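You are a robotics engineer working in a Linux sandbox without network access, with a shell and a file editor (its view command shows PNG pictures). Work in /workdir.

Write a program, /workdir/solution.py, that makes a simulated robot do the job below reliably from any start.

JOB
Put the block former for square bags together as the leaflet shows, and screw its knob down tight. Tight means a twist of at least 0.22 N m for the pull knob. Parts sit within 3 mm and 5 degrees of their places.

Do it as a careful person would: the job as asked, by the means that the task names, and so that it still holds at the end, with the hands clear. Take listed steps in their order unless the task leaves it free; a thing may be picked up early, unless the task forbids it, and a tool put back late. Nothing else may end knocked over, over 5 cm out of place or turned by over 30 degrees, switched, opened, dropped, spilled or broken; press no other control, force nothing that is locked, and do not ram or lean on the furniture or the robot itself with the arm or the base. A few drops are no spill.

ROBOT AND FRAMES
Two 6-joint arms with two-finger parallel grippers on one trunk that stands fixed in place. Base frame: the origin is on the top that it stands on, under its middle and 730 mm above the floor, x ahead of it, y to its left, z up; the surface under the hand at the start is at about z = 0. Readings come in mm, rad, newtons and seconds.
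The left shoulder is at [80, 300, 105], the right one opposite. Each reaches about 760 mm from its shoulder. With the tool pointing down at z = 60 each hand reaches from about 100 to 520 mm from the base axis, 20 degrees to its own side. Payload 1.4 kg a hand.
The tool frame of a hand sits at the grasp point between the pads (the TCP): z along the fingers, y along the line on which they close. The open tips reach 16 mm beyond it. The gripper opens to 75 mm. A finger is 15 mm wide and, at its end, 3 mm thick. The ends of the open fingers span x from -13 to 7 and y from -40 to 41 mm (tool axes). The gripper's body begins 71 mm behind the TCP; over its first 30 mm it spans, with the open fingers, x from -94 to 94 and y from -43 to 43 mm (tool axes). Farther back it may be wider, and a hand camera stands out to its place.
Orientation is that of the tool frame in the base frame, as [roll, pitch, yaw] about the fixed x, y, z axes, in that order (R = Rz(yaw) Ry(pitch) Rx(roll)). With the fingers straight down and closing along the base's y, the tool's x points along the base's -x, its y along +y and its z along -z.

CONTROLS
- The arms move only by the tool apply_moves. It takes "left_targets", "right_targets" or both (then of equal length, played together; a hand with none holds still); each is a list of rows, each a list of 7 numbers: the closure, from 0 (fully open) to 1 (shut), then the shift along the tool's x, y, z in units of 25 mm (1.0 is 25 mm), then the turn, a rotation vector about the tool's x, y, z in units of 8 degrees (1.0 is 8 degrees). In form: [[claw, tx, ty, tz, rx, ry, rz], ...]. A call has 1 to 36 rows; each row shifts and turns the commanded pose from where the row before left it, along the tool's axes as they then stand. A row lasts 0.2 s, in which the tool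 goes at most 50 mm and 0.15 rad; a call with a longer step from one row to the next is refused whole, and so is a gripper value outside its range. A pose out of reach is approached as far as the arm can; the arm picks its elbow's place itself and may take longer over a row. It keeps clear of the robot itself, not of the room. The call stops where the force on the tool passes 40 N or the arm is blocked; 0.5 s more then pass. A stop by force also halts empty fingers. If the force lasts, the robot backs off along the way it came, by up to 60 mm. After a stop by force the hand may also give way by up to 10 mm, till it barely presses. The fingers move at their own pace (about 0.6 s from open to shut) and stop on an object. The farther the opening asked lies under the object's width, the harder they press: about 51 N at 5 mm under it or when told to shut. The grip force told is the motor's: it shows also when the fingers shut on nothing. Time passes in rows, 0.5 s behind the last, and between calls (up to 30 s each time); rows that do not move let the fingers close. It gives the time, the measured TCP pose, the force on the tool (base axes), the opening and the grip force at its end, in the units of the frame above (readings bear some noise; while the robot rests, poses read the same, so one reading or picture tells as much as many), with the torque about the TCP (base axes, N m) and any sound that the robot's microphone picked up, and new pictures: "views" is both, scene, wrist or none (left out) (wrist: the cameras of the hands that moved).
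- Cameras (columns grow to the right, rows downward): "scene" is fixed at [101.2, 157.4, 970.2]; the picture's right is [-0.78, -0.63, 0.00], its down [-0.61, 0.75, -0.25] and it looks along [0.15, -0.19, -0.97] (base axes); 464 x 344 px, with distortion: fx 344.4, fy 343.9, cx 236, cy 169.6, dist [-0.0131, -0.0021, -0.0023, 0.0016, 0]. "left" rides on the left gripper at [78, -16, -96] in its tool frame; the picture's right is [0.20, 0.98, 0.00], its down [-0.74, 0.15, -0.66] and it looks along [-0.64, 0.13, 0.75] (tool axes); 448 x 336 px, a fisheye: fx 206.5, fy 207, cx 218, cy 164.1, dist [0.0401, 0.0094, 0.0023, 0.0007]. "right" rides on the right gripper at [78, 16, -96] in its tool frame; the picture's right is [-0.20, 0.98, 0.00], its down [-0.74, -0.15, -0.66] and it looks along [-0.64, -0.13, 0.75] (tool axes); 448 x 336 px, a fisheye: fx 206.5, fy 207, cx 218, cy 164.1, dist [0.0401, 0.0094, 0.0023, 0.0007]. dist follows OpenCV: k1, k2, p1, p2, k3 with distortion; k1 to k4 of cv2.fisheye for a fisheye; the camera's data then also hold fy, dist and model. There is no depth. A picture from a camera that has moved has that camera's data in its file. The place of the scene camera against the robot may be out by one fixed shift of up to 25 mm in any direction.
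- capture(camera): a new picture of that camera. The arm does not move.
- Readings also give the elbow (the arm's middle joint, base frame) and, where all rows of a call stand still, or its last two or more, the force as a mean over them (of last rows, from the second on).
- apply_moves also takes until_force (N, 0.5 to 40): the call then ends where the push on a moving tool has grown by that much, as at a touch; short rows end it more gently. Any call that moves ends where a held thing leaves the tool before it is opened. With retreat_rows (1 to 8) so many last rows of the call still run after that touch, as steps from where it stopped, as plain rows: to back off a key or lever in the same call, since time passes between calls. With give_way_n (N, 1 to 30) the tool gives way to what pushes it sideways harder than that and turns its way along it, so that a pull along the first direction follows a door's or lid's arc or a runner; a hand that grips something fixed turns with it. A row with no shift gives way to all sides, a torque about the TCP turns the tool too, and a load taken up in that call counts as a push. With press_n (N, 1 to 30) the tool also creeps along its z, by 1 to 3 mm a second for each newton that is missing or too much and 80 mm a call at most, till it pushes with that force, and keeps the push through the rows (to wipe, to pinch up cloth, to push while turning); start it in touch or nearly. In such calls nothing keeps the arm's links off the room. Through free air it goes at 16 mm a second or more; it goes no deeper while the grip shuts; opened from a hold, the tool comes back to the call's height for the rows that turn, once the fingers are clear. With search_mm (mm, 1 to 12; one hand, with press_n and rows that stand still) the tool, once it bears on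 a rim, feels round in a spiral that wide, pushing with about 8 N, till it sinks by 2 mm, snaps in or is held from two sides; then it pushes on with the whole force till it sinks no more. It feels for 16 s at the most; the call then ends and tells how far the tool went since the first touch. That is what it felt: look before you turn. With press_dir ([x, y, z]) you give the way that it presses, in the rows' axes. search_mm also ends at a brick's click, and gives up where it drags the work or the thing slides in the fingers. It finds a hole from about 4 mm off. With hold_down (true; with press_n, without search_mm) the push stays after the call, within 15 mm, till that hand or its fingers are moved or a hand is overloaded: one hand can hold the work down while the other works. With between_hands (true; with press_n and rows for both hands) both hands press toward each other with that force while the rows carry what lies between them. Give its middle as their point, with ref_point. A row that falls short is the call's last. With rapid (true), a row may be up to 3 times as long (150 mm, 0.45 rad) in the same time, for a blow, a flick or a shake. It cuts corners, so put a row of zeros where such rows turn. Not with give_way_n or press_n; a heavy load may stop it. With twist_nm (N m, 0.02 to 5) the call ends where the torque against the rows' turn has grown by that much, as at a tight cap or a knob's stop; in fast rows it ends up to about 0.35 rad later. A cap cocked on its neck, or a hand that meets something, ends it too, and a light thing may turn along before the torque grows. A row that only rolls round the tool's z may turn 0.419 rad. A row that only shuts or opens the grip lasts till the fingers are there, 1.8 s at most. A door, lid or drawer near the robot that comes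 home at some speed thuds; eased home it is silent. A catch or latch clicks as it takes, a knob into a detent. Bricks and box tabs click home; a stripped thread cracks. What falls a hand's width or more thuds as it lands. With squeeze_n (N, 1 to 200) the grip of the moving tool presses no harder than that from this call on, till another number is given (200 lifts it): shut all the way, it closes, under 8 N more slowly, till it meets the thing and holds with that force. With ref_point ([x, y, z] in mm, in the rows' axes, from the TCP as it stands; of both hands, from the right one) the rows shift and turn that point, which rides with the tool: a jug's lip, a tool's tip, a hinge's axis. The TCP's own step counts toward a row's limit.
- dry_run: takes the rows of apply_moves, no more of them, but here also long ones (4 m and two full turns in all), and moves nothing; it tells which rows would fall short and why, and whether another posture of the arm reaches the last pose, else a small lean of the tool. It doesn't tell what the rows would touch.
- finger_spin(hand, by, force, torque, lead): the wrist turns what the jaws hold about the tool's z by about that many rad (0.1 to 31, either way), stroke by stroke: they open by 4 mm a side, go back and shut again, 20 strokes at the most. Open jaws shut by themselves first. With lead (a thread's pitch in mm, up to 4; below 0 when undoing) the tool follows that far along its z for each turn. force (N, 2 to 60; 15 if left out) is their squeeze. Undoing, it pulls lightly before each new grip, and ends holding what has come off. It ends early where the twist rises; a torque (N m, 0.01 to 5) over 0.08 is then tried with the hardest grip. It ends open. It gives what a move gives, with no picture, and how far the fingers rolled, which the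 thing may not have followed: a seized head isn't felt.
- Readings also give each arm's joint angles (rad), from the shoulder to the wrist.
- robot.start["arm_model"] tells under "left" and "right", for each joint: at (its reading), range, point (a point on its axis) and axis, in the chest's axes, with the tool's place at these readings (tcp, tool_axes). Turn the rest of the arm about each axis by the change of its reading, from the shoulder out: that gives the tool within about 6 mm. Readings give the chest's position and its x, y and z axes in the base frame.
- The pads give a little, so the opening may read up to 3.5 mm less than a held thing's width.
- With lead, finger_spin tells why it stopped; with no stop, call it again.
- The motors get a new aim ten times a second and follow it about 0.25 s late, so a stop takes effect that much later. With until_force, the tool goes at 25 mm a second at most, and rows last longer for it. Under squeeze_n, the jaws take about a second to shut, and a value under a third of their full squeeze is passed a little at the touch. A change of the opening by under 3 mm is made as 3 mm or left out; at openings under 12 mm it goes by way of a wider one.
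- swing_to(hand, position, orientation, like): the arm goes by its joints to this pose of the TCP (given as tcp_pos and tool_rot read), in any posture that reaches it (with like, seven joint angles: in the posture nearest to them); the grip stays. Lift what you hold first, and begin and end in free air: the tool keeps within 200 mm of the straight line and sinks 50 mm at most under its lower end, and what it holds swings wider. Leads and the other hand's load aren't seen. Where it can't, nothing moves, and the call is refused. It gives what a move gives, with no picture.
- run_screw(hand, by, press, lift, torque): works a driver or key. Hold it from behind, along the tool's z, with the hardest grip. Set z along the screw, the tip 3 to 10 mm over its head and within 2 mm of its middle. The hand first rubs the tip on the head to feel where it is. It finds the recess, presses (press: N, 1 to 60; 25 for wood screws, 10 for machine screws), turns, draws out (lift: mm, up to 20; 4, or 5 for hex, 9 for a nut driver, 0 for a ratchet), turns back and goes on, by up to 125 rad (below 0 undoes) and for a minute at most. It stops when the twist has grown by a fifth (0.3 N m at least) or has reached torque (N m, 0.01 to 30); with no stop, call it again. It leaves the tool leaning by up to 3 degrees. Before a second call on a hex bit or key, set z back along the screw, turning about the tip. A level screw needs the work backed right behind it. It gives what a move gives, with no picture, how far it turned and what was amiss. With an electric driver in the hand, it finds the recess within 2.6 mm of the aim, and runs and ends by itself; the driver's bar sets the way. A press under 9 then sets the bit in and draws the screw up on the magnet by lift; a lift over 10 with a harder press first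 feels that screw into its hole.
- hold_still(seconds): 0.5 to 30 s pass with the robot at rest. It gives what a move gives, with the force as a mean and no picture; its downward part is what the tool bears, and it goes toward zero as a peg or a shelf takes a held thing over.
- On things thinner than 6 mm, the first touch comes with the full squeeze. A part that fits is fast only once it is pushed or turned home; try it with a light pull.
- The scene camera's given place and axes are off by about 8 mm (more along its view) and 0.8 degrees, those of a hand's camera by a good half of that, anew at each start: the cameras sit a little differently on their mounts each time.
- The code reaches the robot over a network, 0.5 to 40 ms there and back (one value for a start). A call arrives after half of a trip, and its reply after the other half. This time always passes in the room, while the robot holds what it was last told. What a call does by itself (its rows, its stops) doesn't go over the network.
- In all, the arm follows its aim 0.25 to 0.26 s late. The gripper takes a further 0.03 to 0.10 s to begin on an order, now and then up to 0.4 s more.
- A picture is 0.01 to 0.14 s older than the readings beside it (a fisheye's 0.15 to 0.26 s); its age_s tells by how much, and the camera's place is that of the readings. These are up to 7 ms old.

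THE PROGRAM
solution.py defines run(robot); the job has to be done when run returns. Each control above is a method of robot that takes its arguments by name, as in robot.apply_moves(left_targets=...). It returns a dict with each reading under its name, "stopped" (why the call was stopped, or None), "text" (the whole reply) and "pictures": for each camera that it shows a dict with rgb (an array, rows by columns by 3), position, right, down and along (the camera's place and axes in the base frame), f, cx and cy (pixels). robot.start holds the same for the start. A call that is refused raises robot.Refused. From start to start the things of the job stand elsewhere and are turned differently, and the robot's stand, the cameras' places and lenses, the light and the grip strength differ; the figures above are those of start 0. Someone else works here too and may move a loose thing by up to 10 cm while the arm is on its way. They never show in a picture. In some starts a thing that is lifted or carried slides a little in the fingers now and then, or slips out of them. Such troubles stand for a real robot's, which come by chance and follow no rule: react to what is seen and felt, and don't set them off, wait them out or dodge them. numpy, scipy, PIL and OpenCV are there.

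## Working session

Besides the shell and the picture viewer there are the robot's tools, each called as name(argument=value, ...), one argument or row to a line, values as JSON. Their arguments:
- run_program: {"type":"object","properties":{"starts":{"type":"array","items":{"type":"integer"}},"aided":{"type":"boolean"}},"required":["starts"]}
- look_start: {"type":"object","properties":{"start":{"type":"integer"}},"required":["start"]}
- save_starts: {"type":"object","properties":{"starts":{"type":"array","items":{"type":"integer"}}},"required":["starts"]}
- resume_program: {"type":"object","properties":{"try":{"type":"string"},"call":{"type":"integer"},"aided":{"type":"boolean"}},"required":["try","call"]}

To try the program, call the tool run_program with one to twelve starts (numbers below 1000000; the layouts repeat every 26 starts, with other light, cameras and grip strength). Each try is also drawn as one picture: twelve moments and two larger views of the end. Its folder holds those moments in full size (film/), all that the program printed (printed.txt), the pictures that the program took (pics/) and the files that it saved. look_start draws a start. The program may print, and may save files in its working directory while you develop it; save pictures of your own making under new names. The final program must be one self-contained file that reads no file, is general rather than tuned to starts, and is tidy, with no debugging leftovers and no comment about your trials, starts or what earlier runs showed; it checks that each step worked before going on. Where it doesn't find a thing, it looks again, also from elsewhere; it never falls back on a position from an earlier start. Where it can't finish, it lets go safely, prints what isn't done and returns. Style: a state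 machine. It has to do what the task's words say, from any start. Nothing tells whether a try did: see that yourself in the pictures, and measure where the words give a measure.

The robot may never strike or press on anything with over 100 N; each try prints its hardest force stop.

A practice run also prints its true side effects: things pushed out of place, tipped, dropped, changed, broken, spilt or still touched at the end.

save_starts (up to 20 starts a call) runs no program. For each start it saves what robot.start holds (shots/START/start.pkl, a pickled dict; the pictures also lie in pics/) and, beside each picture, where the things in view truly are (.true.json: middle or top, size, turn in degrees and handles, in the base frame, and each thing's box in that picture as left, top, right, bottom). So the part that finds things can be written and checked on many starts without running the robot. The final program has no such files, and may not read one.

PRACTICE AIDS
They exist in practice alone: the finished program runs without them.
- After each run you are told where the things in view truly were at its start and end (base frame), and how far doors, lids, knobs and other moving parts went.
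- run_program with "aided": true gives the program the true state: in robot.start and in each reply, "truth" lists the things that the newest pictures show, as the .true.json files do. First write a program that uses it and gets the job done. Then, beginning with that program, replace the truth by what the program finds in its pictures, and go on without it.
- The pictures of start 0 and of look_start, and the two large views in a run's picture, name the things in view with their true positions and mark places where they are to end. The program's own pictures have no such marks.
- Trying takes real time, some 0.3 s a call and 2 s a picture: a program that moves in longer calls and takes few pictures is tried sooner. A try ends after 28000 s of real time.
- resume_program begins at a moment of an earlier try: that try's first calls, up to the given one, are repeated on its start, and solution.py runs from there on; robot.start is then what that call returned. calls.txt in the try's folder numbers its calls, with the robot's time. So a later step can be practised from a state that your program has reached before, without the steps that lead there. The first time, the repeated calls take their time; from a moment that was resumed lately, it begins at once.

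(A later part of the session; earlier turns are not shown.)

```bash
cd /workdir; cat src/f_arm.py src/c_kinematics.py; cat devhooks.py devload.py tmp/t_plan.py
```

```text
# ----------------------------------------------------------------------------
# An arm: where it truly is, what room it takes, and how it is moved
# ----------------------------------------------------------------------------
class Trouble(Exception):
    """A step did not work out."""


class Stopped(Trouble):
    """The robot ended a move early."""


def spread_of(mm, degrees):
    return np.r_[np.broadcast_to(mm, 3), np.broadcast_to(degrees, 3) * DEG]


STAND, OFFSET, SAG, DRIFT, MOUNT = (slice(6 * index, 6 * index + 6) for index in range(5))
ARM_DOUBT = np.r_[spread_of(4.0, 0.8), np.full(6, 1.4 * DEG), np.array([0, 0.1, 0.3, 1.2, 2.0, 0]) * DEG,
                  spread_of(0.7, 0.22), spread_of((2.6, 2.8, 4.8), 0.4)]
# Per joint, in rad: how far the command has to lead it either way, the least move that it makes
# cleanly, and the error that is not worth a move; then by how many rows it trails the shoulder
FRICTION_LEAD = np.array([[-5, -13, -20, -14, -12, -9], [5, 11, 7, 10, 12, 9]]) * 1e-3
RUN_UP = np.array([14, 14, 25, 25, 20, 20]) * 1e-3
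JOINT_TOLERANCE = np.array([1.0, 1.5, 1.5, 1.5, 1.5, 5.0]) * 1e-3
SLOWNESS = np.array([0, 0, 0, 0.5, 0.4, 0.4])
STIFFNESS = np.array([80, 80, 80, 20, 20, 20])


@functools.lru_cache(maxsize=None)
def hand_balls(side, opening):
    """Balls (x, y, z, radius) that cover the hand, fingers first."""
    balls = []
    for sign, z in itertools.product((1, -1), (14, 7, 0, -10, -22, -36, -54)):
        radius = np.interp(-z, (-14, 14, 56), (2.0, 3.6, 12.5))
        front, back = 7 - radius, np.interp(-z, (-16, 33, 56), (-6, -41, -60)) + radius
        for x in np.linspace(back, front, 3 if z > -15 else 4):
            balls.append((x, sign * (opening / 2 + radius), z, radius))
    balls += [(x, y, -80, 17) for x in (-82, -56, -30, -4) for y in (-38, -13, 13, 38)]
    toward = -16 if side == 'left' else 16
    balls += [(-44, 0, -112, 36), (10, 0, -112, 16), (35, toward / 3, -112, 15), (58, toward / 2, -112, 16),
              (85, toward, -105, 25)]
    return np.array(balls, float)


class Arm:
    def __init__(self, rig, side):
        start = rig.robot.start
        self.rig, self.side = rig, side
        self.inward = -1 if side == 'left' else 1
        self.chain = Chain(start['arm_model'][side], np.array(start['chest position']))
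        self.read(start)
        self.command, self.in_step = self.told_tool, False
        self.cast = colour_cast(start['pictures'][side]['rgb'])
        self.dazzled = np.mean(start['pictures'][side]['rgb'].min(2) > 245) > 0.4
        self.told_mount = inverse(self.told_tool) @ Picture(start['pictures'][side], self.cast).told_pose
        self.errors, self.checked = np.zeros(len(ARM_DOUBT)), False
        self.looked_from = self.joints
        self.leads = collections.defaultdict(FRICTION_LEAD.copy)
        self.closure, self.load = 0.0, None
        rig.belief.enrol(self, ARM_DOUBT)

    def read(self, reply):
        turned_by = Rotation.from_euler('xyz', reply[self.side + '_tool_rot']).as_matrix()
        self.told_tool = pose(reply[self.side + '_tcp_pos'], turned_by)
        self.joints = self.chain.solve(self.told_tool)
        self.opening, self.twist = reply[self.side + '_opening'], reply[self.side + '_moment'][2]
        self.told_joints = list(reply[self.side + '_joint angles'])

    def correct(self, step):
        self.errors += step

    # Where it truly is
    def stand(self):
        return pose(self.chain.base) @ nudge(self.errors[STAND]) @ pose(-self.chain.base)

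    def bend(self, joints):
        return self.errors[OFFSET] + self.errors[SAG] * self.chain.gravity(joints)

    def tool(self, joints=None):
        joints = self.joints if joints is None else joints
        return self.stand() @ self.chain.forward(joints + self.bend(joints)) @ nudge(self.errors[DRIFT])

    def mount(self):
        return self.told_mount @ nudge(self.errors[MOUNT])

    def solve(self, tools):
        """The joint readings at which the tool truly stands in these poses."""
        true = self.chain.solve(inverse(self.stand()) @ tools @ inverse(nudge(self.errors[DRIFT])))
        return true - self.bend(true - self.bend(true))

    def slack(self, tools):
        return self.chain.slack(self.solve(tools))

    def eased(self, tool):
        """Joints for a pose, leaning it outward as little as the joints' ranges call for."""
        outward = tool[:3, 3] - self.chain.base
        axis = np.cross(outward, UP) / length(outward[:2])
        joints = self.solve(np.array([spun(tool, tool[:3, 3], lean * DEG, axis) for lean in range(0, 62, 2)]))
        return joints[np.minimum(self.chain.slack(joints), 0.06).argmax()]

    def posture(self, bearing, radius, height, lean, roll=0.0):
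        """Joints for a pose given round the arm's base; bearing and roll count toward the other arm."""
        heading = self.inward * bearing * DEG
        spot = self.chain.base + (radius * np.cos(heading), radius * np.sin(heading), height)
        return self.solve(aimed(spot, heading + self.inward * roll * DEG, lean * DEG))

    def balls(self, joints, opening, load=None):
        """Centres and radii of balls that cover hand, load, wrist and forearm, for a batch of joints."""
        (_, elbow, hinge, wrist), swung, axes = self.chain.frames(joints + self.bend(joints))
        hand = hand_balls(self.side, round(opening))
        if load is not None:
            points = carry(load.frame, load.shape.points[::len(load.shape.points) // 70])
            hand = np.vstack([hand, np.c_[points, np.ones(len(points))]])
        centres = wrist[:, None] + (hand[:, :3] + self.chain.reach) @ axes.transpose(0, 2, 1)
        links = [wrist, wrist + 58 * swung[..., 0]] + [hinge + share * (elbow - hinge) for share in (0, .25, .5, .75, 1)]
        centres = np.concatenate([centres, np.stack(links, 1)], 1)
        return carry(self.stand(), centres), np.r_[hand[:, 3], np.full(len(links), 46.0)]

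    # How it is moved
    @property
    def lead(self):
        return self.leads[self.load and self.load.kind]

    def lead_for(self, way):
        return np.where(way > 0, self.lead[1], self.lead[0])

    def waypoints(self, start, end, pace):
        """A straight line in joint space, cut into rows."""
        marks = self.chain.forward(np.linspace(start, end, 9))
        steps = np.array([step_between(a, b) for a, b in zip(marks, marks[1:])])
        count = 8 * max(np.linalg.norm(steps[:, :3], axis=1).max() / pace,
                        np.linalg.norm(steps[:, 3:], axis=1).max() / min(0.12, pace / 200))
        return list(np.linspace(start, end, max(1, int(np.ceil(count))) + 1)[1:])

    def row(self, step=np.zeros(6)):
        return [float(value) for value in np.r_[self.closure, step[:3] / 25, step[3:] / (8 * DEG)]]

    def send(self, rows, **options):
        for first in range(0, len(rows), 36):
            reply = self.rig.call('apply_moves', **{self.side + '_targets': rows[first:first + 36]}, **options)
            if reply['stopped'] or 'out of reach' in reply['text']:
                self.command, self.in_step = self.told_tool, False
                raise Stopped(f"the {self.side} arm stopped: {reply['stopped'] or 'out of reach'}")
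        return reply

    def follow(self, path, pace=30.0, **options):
        """Take the command through these joint angles, with the slow wrist joints a little ahead."""
        marks = [self.chain.solve(self.command)]
        for joints in path + path[-1:]:
            marks += self.waypoints(marks[-1], joints, pace)
        ahead = marks[1:] + SLOWNESS * np.clip(np.diff(marks, axis=0), -0.03, 0.03)
        low, high = self.chain.limits.T
        rows = []
        for tool in self.chain.forward(np.clip(ahead, low + 0.01, high - 0.01)):
            rows.append(self.row(step_between(self.command, tool)))
            self.command = tool
        return self.send(rows, **options)

    def glide(self, goal, way, learning, pace, run_up=None):
        """Command each joint as far beyond its goal as friction held it back before; way 0 leaves it at rest."""
        resting = (self.chain.solve(self.command) + self.joints + self.lead.mean(0)) / 2
        path = [] if run_up is None else [goal - run_up + self.lead_for(-way)] * 2 + [goal - run_up + self.lead_for(way)]
        self.follow([np.where(way == 0, resting, joints) for joints in path + [goal + self.lead_for(way)]], pace)
        self.lead[(way > 0).astype(int), np.arange(6)] += np.clip(goal - self.joints, -learning, learning) * (way != 0)
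        np.clip(self.lead, FRICTION_LEAD - 0.05, FRICTION_LEAD + 0.05, out=self.lead)

    def miss(self, goal, point):
        """How far, in mm, a point of the tool is from its goal; height and turn count for less."""
        tool = self.tool()
        off = carry(tool, point) - carry(goal, point)
        return max(length(off[:2]), abs(off[2]) / 2, length(step_between(tool, goal)[3:]) / DEG / 1.5)

    def settle(self, goal, tolerance, point):
        """Come down to a pose exactly: joints stick, so each try repeats the same short run from above."""
        joints = self.solve(goal)
        if self.chain.slack(joints) < 0.005:
            raise Trouble(f'a pose is out of reach for the {self.side} arm')
        run_up = 4 * (joints - self.solve(shift(z=2.5) @ goal))
        way = np.where(run_up < 0, -1, 1)
        for attempt in range(9):
            miss = self.miss(goal, point)
            if miss < tolerance * (1 + attempt / 8):
                return
            if miss > 6 and attempt > 2:
                self.lead[:] = FRICTION_LEAD
                raise Trouble(f'the {self.side} arm does not come to rest where it should')
            wrong = np.abs(joints - self.joints) > JOINT_TOLERANCE
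            wrong[1:4] = True
            self.glide(joints, way * wrong, 0.02, 6.0, way * np.maximum(np.abs(run_up), RUN_UP))

    def creep(self, poses, point=np.zeros(3), give=np.inf, learning=0.004, pace=6.0):
        """Go through poses one by one; False if something held the hand back by more than it may give."""
        course = carry(poses[-1], point) - carry(self.tool(), point)
        before = self.joints
        for goal in poses:
            joints = self.eased(goal)
            step, error = joints - before, joints - self.joints
            way = np.where(np.abs(step) > 0.005, np.sign(step), np.sign(error) * (np.abs(error) > 0.005))
            self.glide(joints, way, learning, pace)
            before = joints
            if (carry(goal, point) - carry(self.tool(), point)) @ course > give * length(course):
                return False
        return True

    def sweep(self, poses, push=0.0, **options):
        """Go through closely spaced poses in one run, pushing straight down with so many newtons."""
        joints = self.solve(np.array(poses))
        if not (self.chain.slack(joints) > 0).all():
            raise Trouble(f'a pose is out of reach for the {self.side} arm')
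        heights = self.chain.forward(joints[-1] + 1e-3 * np.eye(7, 6))[:, 2, 3]
        way = np.clip(np.gradient(joints, axis=0) / 0.004, -1, 1)
        friction = self.lead.mean(0) + way * (self.lead[1] - self.lead[0]) / 2
        self.follow(list(joints + friction - push * (heights[:6] - heights[6]) / STIFFNESS)[1:], 24.0, **options)

    def can_reach(self, tool):
        """Ask the robot whether it would go straight to a pose, or shy away from its own body."""
        row = self.row(step_between(self.command, self.chain.forward(self.solve(tool))))
        return 'fall short' not in self.rig.robot.dry_run(**{self.side + '_targets': [row]})['text']

    def relax(self):
        """Stop pushing against whatever the hand has met."""
        self.follow([self.joints + self.lead.mean(0)])

    def set_opening(self, opening, **options):
        self.closure = 1 - opening / FULL_OPENING
        self.send([self.row()] * 2, **options)

    def picture(self):
        return self.send([self.row()], views='wrist')['pictures'][self.side]

    def get_in_step(self):
        """After a stop the command is only roughly known; in free air, set it anew."""
        if not self.in_step:
            angles = Rotation.from_matrix(self.told_tool[:3, :3]).as_euler('xyz')
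            self.command, self.in_step = self.told_tool, True
            self.rig.call('swing_to', hand=self.side, position=self.command[:3, 3].tolist(),
                          orientation=angles.tolist(), like=self.told_joints)


class Rig:
    def __init__(self, robot):
        self.robot, self.belief = robot, Belief()
        self.arms = [Arm(self, side) for side in ('left', 'right')]
        self.arms[0].other, self.arms[1].other = self.arms[::-1]
        self.seeing = [arm for arm in self.arms if not arm.dazzled]

    def call(self, control, **arguments):
        try:
            reply = getattr(self.robot, control)(**arguments)
        except self.robot.Refused as refusal:
            raise Trouble(f'{control} was refused: {refusal}') from refusal
        for arm in self.arms:
            arm.read(reply)
        return reply
# ----------------------------------------------------------------------------
# Kinematics of one arm, as its motors read it; every function takes batches
# ----------------------------------------------------------------------------
MOVING_JOINTS = [0, 1, 3, 4, 5, 6]
FINGERS_DOWN = np.diag([-1.0, 1.0, -1.0])


def about(axis, angles):
    angles = np.asarray(angles, float)
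    result = np.zeros(angles.shape + (3, 3))
    a, b = (axis + 1) % 3, (axis + 2) % 3
    result[..., axis, axis] = 1
    result[..., a, a] = result[..., b, b] = np.cos(angles)
    result[..., b, a] = np.sin(angles)
    result[..., a, b] = -np.sin(angles)
    return result


def aimed(position, heading, lean):
    """A tool pose with level jaws, whose fingers lean from straight down toward the heading."""
    return pose(position, about(2, heading) @ about(1, -lean) @ FINGERS_DOWN)


class Chain:
    """Base turn, three parallel hinges, a side swing and a roll, measured from the arm model."""

    def __init__(self, model, chest):
        at = np.array(model['at'])[MOVING_JOINTS]
        points = np.array(model['point'])[MOVING_JOINTS] + chest
        axes = np.array(model['axis'])[MOVING_JOINTS]
        self.limits = np.array(model['range'])[MOVING_JOINTS]
        self.sign = -np.sign(axes[0, 2])
        self.base = points[0] * (1, 1, 0)
        wrist = points[5] + axes[5] * ((points[4] - points[5]) @ axes[5])
        heading = about(2, -self.sign * at[0])
        spots = [self.base, points[1], points[2], points[3], wrist]
        hinges = np.r_[0, np.cumsum(at[1:4])]
        self.links = np.array([(heading @ about(1, hinge)).T @ (end - start) * (1, 0, 1)
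                               for hinge, start, end in zip(hinges, spots, spots[1:])])
        self.slants = np.arctan2(self.links[1:3, 0], self.links[1:3, 2])
        self.straight = self.slants[0] - self.slants[1]
        self.reach = np.zeros(3)
        self.reach = self.forward(at)[:3, :3].T @ (np.array(model['tcp']) + chest - wrist)

    def frames(self, joints):
        """Places of shoulder, elbow, wrist hinge and wrist centre; axes of the swung link and the tool."""
        joints = np.asarray(joints, float)
        heading = about(2, -self.sign * joints[..., 0])
        hinges = np.cumsum(joints[..., 1:4], -1)
        spots = [self.base + heading @ self.links[0]]
        for index in range(3):
            spots.append(spots[-1] + (heading @ about(1, hinges[..., index])) @ self.links[index + 1])
        swung = heading @ about(1, hinges[..., 2] - np.pi) @ about(0, self.sign * (joints[..., 4] - np.pi / 2))
        return spots, swung, swung @ about(2, self.sign * joints[..., 5]) @ FINGERS_DOWN

    def forward(self, joints):
        spots, _, tool = self.frames(joints)
        result = np.zeros(tool.shape[:-2] + (4, 4))
        result[..., :3, :3], result[..., :3, 3], result[..., 3, 3] = tool, spots[3] + tool @ self.reach, 1
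        return result

    def solve(self, tools):
        """Joint angles for tool poses, whatever the joints' limits; NaN where out of reach."""
        tools = np.asarray(tools, float)
        wrist = tools[..., :3, 3] - tools[..., :3, :3] @ self.reach - self.base
        heading = np.arctan2(wrist[..., 1], wrist[..., 0])
        rest = about(2, -heading) @ tools[..., :3, :3] @ FINGERS_DOWN
        swing = np.arcsin(np.clip(-rest[..., 1, 2], -1, 1))
        last = np.arctan2(rest[..., 0, 2], rest[..., 2, 2]) + np.pi
        roll = np.arctan2(rest[..., 1, 0], rest[..., 1, 1])
        hinge = (about(2, -heading) @ wrist[..., None])[..., 0] - about(1, last) @ self.links[3] - self.links[0]
        span = np.hypot(hinge[..., 0], hinge[..., 2])
        upper, fore = np.linalg.norm(self.links[1:3], axis=1)
        with np.errstate(invalid='ignore'):
            bend = np.arccos((span ** 2 - upper ** 2 - fore ** 2) / (2 * upper * fore))
        first = (np.arctan2(hinge[..., 0], hinge[..., 2]) - self.slants[0]
                 - np.arctan2(fore * np.sin(bend), upper + fore * np.cos(bend)))
        second = bend + self.straight
        return np.stack([-self.sign * heading, first, second, wrap(last - first - second),
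                         np.pi / 2 + self.sign * swing, self.sign * roll], -1)

    def slack(self, joints):
        """How far, in rad, the nearest joint is from an end of its range; a nearly straight elbow has little left."""
        room = np.minimum(joints - self.limits[:, 0], self.limits[:, 1] - joints).min(-1)
        room = np.minimum(room, (joints[..., 2] - self.straight) ** 2 / 3)
        return np.where(np.isnan(room), -1.0, room)

    def gravity(self, joints):
        """Rough torques of the arm's own weight about its joints, in N m."""
        (shoulder, elbow, hinge, wrist), swung, tool = self.frames(joints)
        lumps = [(1.2, (shoulder + elbow) / 2), (1.0, (elbow + hinge) / 2), (0.85, wrist),
                 (0.7, wrist + tool @ (9.0, 0.0, 70.0))]
        across = about(2, -self.sign * np.asarray(joints)[..., 0])[..., 1]
        axes = [(shoulder, across, 0), (elbow, across, 1), (hinge, across, 2), (wrist, self.sign * swung[..., 0], 3)]
        torques = [sum((np.cross(centre - point, -9.81e-3 * mass * UP) * axis).sum(-1) for mass, centre in lumps[first:])
                   for point, axis, first in axes]
        return np.stack([0 * torques[0]] + torques + [0 * torques[0]], -1)
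import os,builtins
_T0=time.time();_LAY=pickle.load(open('/workdir/tmp/layouts.pkl','rb'))
DEV=dict(n=0,truth=None,t=0,calls=0,save=True,verbose=True)
def say(*a):
    with open('log.txt','a') as f:builtins.print('[%d t%.0f]'%(DEV['calls'],DEV['t']),*a,file=f)
def print(*a):say('>>',*a)
_call=Rig.call
def call(self,control,**k):
    r=_call(self,control,**k);DEV['calls']+=1;DEV['t']=r['t'];DEV['last']=r
    if r.get('pictures') and r.get('truth') is not None:DEV['truth']=r['truth']
    if 'out of reach' in r['text']:say('REACH',[l for l in r['text'].split('\n') if 'reach' in l])
    if r['stopped'] or r.get('sound') or r.get('sounds') or 'heard' in r['text'] or 'sound' in r['text']:say('REPLY',control,r['stopped'],[l for l in r['text'].split('\n') if 'heard' in l])
    return r
Rig.call=call
_follow=Scene.follow;_locate=Sight.locate
def locate(self,*a,**k):
    m=_locate(self,*a,**k);DEV['m']=m;return m
Sight.locate=locate
def follow(self,sight,part,cs):
    DEV['m']=None;res=_follow(self,sight,part,cs);m=DEV['m']
    if m is not None and (part.holder or part.seat or m.range<260):DEV.setdefault('log',[]).append('%s%s%s s%.2f c%.2f u%.0f'%(part.kind[:3],'*' if part.holder else '=' if part.seat else '','' if part.sight is sight else ' FAIL',m.support,m.colour,m.surprise))
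    return res
Scene.follow=follow
_admit=Scene.admit
def admit(self,sight,kind,m,cs):
    b=list(self.parts);_admit(self,sight,kind,m,cs);p=self.parts[-1]
    if p.match is m:DEV.setdefault('log',[]).append('%s %s%s up%s s%.2f c%.2f r%.0f'%('RE' if p in b else 'NEW',kind[:3],p.middle().round().astype(int).tolist(),p.frame[2,:3].round(1).tolist(),m.support,m.colour,m.range))
Scene.admit=admit
_forget=Scene.forget
def forget(self,part):say('  FORGET',part.kind,part.middle().round(),part.seat);_forget(self,part)
Scene.forget=forget
_ff=Scene.find_former
def find_former(self,s,cs,*a):
    b=self.seated['sole'].frame;_ff(self,s,cs,*a)
    if b is not self.seated['sole'].frame or not self.former_in(s):say('  FIND_FORMER',self.former_in(s),step_between(b,self.seated['sole'].frame)*[1,1,1,57,57,57])
Scene.find_former=find_former
_look=Scene.look;_pic=Arm.picture
def picture(self):
    p=_pic(self);DEV['pic']=p;return p
Arm.picture=picture
def draw(scene,s,rgb):
    im=cv2.resize(np.ascontiguousarray(rgb[...,::-1]),None,fx=2,fy=2,interpolation=cv2.INTER_CUBIC)
    im=np.clip(im*min(2.5,140/max(np.median(im),1)),0,255).astype(np.uint8)
    for p in scene.parts:
        v=EdgeView(s,p.shape,s.frame_of(p),scene.bodies(s,p)+[s.own_hand()])
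        for x in v.pixels:cv2.circle(im,tuple(int(round((c*2+.5)*4)) for c in x),4,(0,255,0) if p.sight is s else (0,0,255),-1,cv2.LINE_AA,2)
    return im
def look(self,arm,search=False):
    DEV['log']=[];s=_look(self,arm,search);DEV['n']+=1
    if DEV['save']:cv2.imwrite('dbg_%03d.jpg'%DEV['n'],draw(self,s,DEV['pic']['rgb']),[cv2.IMWRITE_JPEG_QUALITY,85])
    extra=''
    if DEV.get('dump',True):pickle.dump(dict(pic=DEV['pic'],cast=arm.cast,opening=arm.opening,mount=arm.mount(),camera=s.camera(),parts=[(p.kind,s.frame_of(p),p.holder is arm,p.seat,p.sight is s) for p in self.parts],truth=DEV['truth']),open('look_%03d.pkl'%DEV['n'],'wb'))
    if arm.load is not None and DEV['truth'] and JOB.move.seat not in(None,'sole') and SEATS[JOB.move.seat].anchor in self.seated:
        an=self.seated[SEATS[JOB.move.seat].anchor]
        def tr(p):
            c=[t for t in DEV['truth'] if NM.get(t['name'])==p.kind]
            return min(c,key=lambda t:length(p.middle()-t['centre'])) if c else None
        a,b=tr(an),tr(arm.load)
        if a and b and length((arm.load.middle()-an.middle())[:2])<130:
            Rm=an.frame[:3,:3].T;dy=a['yaw']*DEG-yaw_of(an.frame);Rt=Rm@rotation((0,0,-wrap(dy,SYMMETRY[an.kind])))
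            extra='est %s yaw %.1f | true %s yaw %.0f tilt %s'%((Rm@(arm.load.middle()-an.middle())).round(1),wrap(yaw_of(arm.load.where())-yaw_of(an.frame),np.pi)/DEG,(Rt@(np.array(b['centre'])-a['centre'])).round(1),(b['yaw']-a['yaw']+90)%180-90,b['tilt'])
    if DEV['verbose']:say('look',DEV['n'],arm.side[0],', '.join(DEV['log']),extra)
    return s
Scene.look=look
_settle=Arm.settle
def settle(self,goal,tol,point):
    DEV['gl']=[];DEV['point']=point;_settle(self,goal,tol,point)
    if DEV['verbose']:say('  settle miss %.1f'%self.miss(goal,point),' '.join('%g,%g,%g'%tuple(g) for g in DEV['gl']))
Arm.settle=settle
_creep=Arm.creep;_glide=Arm.glide
def glide(self,goal,*a,**k):
    _glide(self,goal,*a,**k);p=DEV.get('point',np.zeros(3));DEV.setdefault('gl',[]).append((carry(self.tool(),p)-carry(self.tool(goal),p)).round(1).tolist())
Arm.glide=glide
def creep(self,poses,point=np.zeros(3),*a,**k):
    DEV['gl']=[];DEV['point']=point;r=_creep(self,poses,point,*a,**k)
    if DEV['verbose']:say('  creep',r,len(poses),' '.join('%g,%g,%g'%tuple(g) for g in DEV['gl']))
    return r
Arm.creep=creep
_send=Arm.send;JL=[]
def send(self,rows,**k):
    b=self.joints;r=_send(self,rows,**k);JL.append(dict(side=self.side,before=b,after=self.joints,cmd=self.chain.solve(self.command),rows=len(rows),load=self.load and self.load.kind,tau=self.chain.gravity(self.joints),call=DEV['calls'],force=r[self.side+'_force'],moment=r[self.side+'_moment']));return r
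Arm.send=send

import types
_mod=types.ModuleType('devjob');sys.modules['devjob']=_mod
for _k,_v in list(globals().items()):
    if isinstance(_v,type) and _k in('Job','Rig','Arm','Chain','Belief','Scene','Part','Planner','Shape','Grasp','Move','Shove','Seat','Match','EdgeView','Picture','Sight'):
        _v.__module__='devjob';setattr(_mod,_k,_v)
class _P(pickle.Pickler):
    def persistent_id(self,o):
        if o is DEV.get('robot'):return 'robot'
        if isinstance(o,Sight):return 'none'
        if isinstance(o,Picture):return 'overview'
        if isinstance(o,Shape):
            for k,v in SHAPES.items():
                if v is o:return 'shape:'+k
class _U(pickle.Unpickler):
    def persistent_load(self,i):
        if i.startswith('shape:'):return SHAPES[i[6:]]
        if i=='overview':return Picture(DEV['overview'],colour_cast(DEV['overview']['rgb']))
        return DEV['robot'] if i=='robot' else None
def load_job(name,call,robot=None,st='*'):
    DEV['robot']=robot or object();f=sorted(glob.glob('/workdir/runs/%s/job_%03d_*_%s.pkl'%(name,call,st)))[-1 if st=='*' else 0]
    DEV['overview']=pickle.load(open('/workdir/runs/%s/overview.pkl'%name,'rb'))
    job,state,n=_U(open(f,'rb')).load();DEV['calls']=call;DEV['n']=n
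    job.scene.__dict__.setdefault('puzzled',False);job.planner.__dict__.setdefault('cramped',None)
    for k,v in list(job.planner.shunned.items()):
        if np.size(v)!=len(grasps_for(k[0])):del job.planner.shunned[k]
    for a in job.rig.arms:a.__dict__.setdefault('checked',True)
    if not hasattr(job.rig,'seeing'):
        job.rig.seeing=job.rig.arms
        for a in job.rig.arms:a.dazzled=False
    return job,getattr(job,state)
_step=Job.step
def step(self,state):
    DEV['steps']=DEV.get('steps',0)+1
    if state.__name__!='survey':_P(open('job_%03d_%03d_%s.pkl'%(DEV['calls'],DEV['steps'],state.__name__),'wb')).dump((self,state.__name__,DEV['n']))
    if DEV['verbose']:say('STATE',state.__name__)
    nxt=_step(self,state);n=state.__name__
    if n=='insert' and self.arm.load:say('  inserted',self.part.kind,'left %.1f'%self.height_left(),'misses',self.misses)
    if n in('release','inspect','tighten') and self.scene.seated:say('  MISFIT',' '.join('%s%s'%(k[:1]+SEATS[k].kind[:3],self.scene.misfit(k).round(1).tolist()) for k in self.scene.seated if k!='sole'),'| TRUE',rel(DEV['truth'] or []))
    if n in('wind','tighten'):say('  wound %.0f twist %.2f'%(self.wound/DEG,self.twist))
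    return nxt
exec(open('/workdir/tmp/ends.py').read().split("if __name__")[0])
Job.step=step
def begin(robot):
    global JOB
    DEV['robot']=robot
    if robot.start['t']>0.5:
        name,call,st=open('/workdir/tmp/resume.txt').read().split()[:3];JOB,state=load_job(name,int(call),robot,st)
    else:
        JOB=Job(robot);state=JOB.survey;DEV['overview']=robot.start['pictures']['scene']
    pickle.dump(DEV['overview'],open('overview.pkl','wb'))
    return JOB,state
def run(robot):
    job,state=begin(robot)
    try:job.run(state)
    except Exception:
        import traceback;say('CRASH',traceback.format_exc());raise
    finally:pickle.dump(JL,open('joints.pkl','wb'))
    say('real %.0f s cpu %.0f'%(time.time()-_T0,time.process_time()))
import glob,pickle,sys,time
sys.path.insert(0,'/workdir')
for _f in sorted(glob.glob('/workdir/src/*.py')):exec(compile(open(_f).read(),_f,'exec'))
np.set_printoptions(linewidth=200,suppress=True,precision=2)
NM={'former sole':'sole','core block':'core','filler block':'filler','gusset block':'gusset','cover plate':'cover','pull knob':'knob'}
from mont import mont
PAL=dict(table=(160,90,30),sole=(255,255,255),core=(90,190,255),filler=(30,30,200),gusset=(0,200,0),cover=(0,255,255),knob=(255,0,255))
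def classim(p):return sum(v[...,None]*np.float32(PAL[k]) for k,v in p.shares.items() if k in PAL).astype(np.uint8)
exec(open('/workdir/devload.py').read());exec(open('/workdir/devhooks.py').read())
say=lambda *a:None
P=builtins.print
for call in map(int,sys.argv[2:]):
    job,st=load_job(sys.argv[1],call,st='plan');t=time.time()
    n=st();m=job.move
    P(call,n.__name__,m.part.kind,m.arm.side,m.grasp.tool[:3,3],m.grasp.tool[:3,2],getattr(m,'seat',None),None if getattr(m,'spot',None) is None else (m.spot[:3,3].round(),m.spot[:3,2]),'%.0fs'%(time.time()-t))
```

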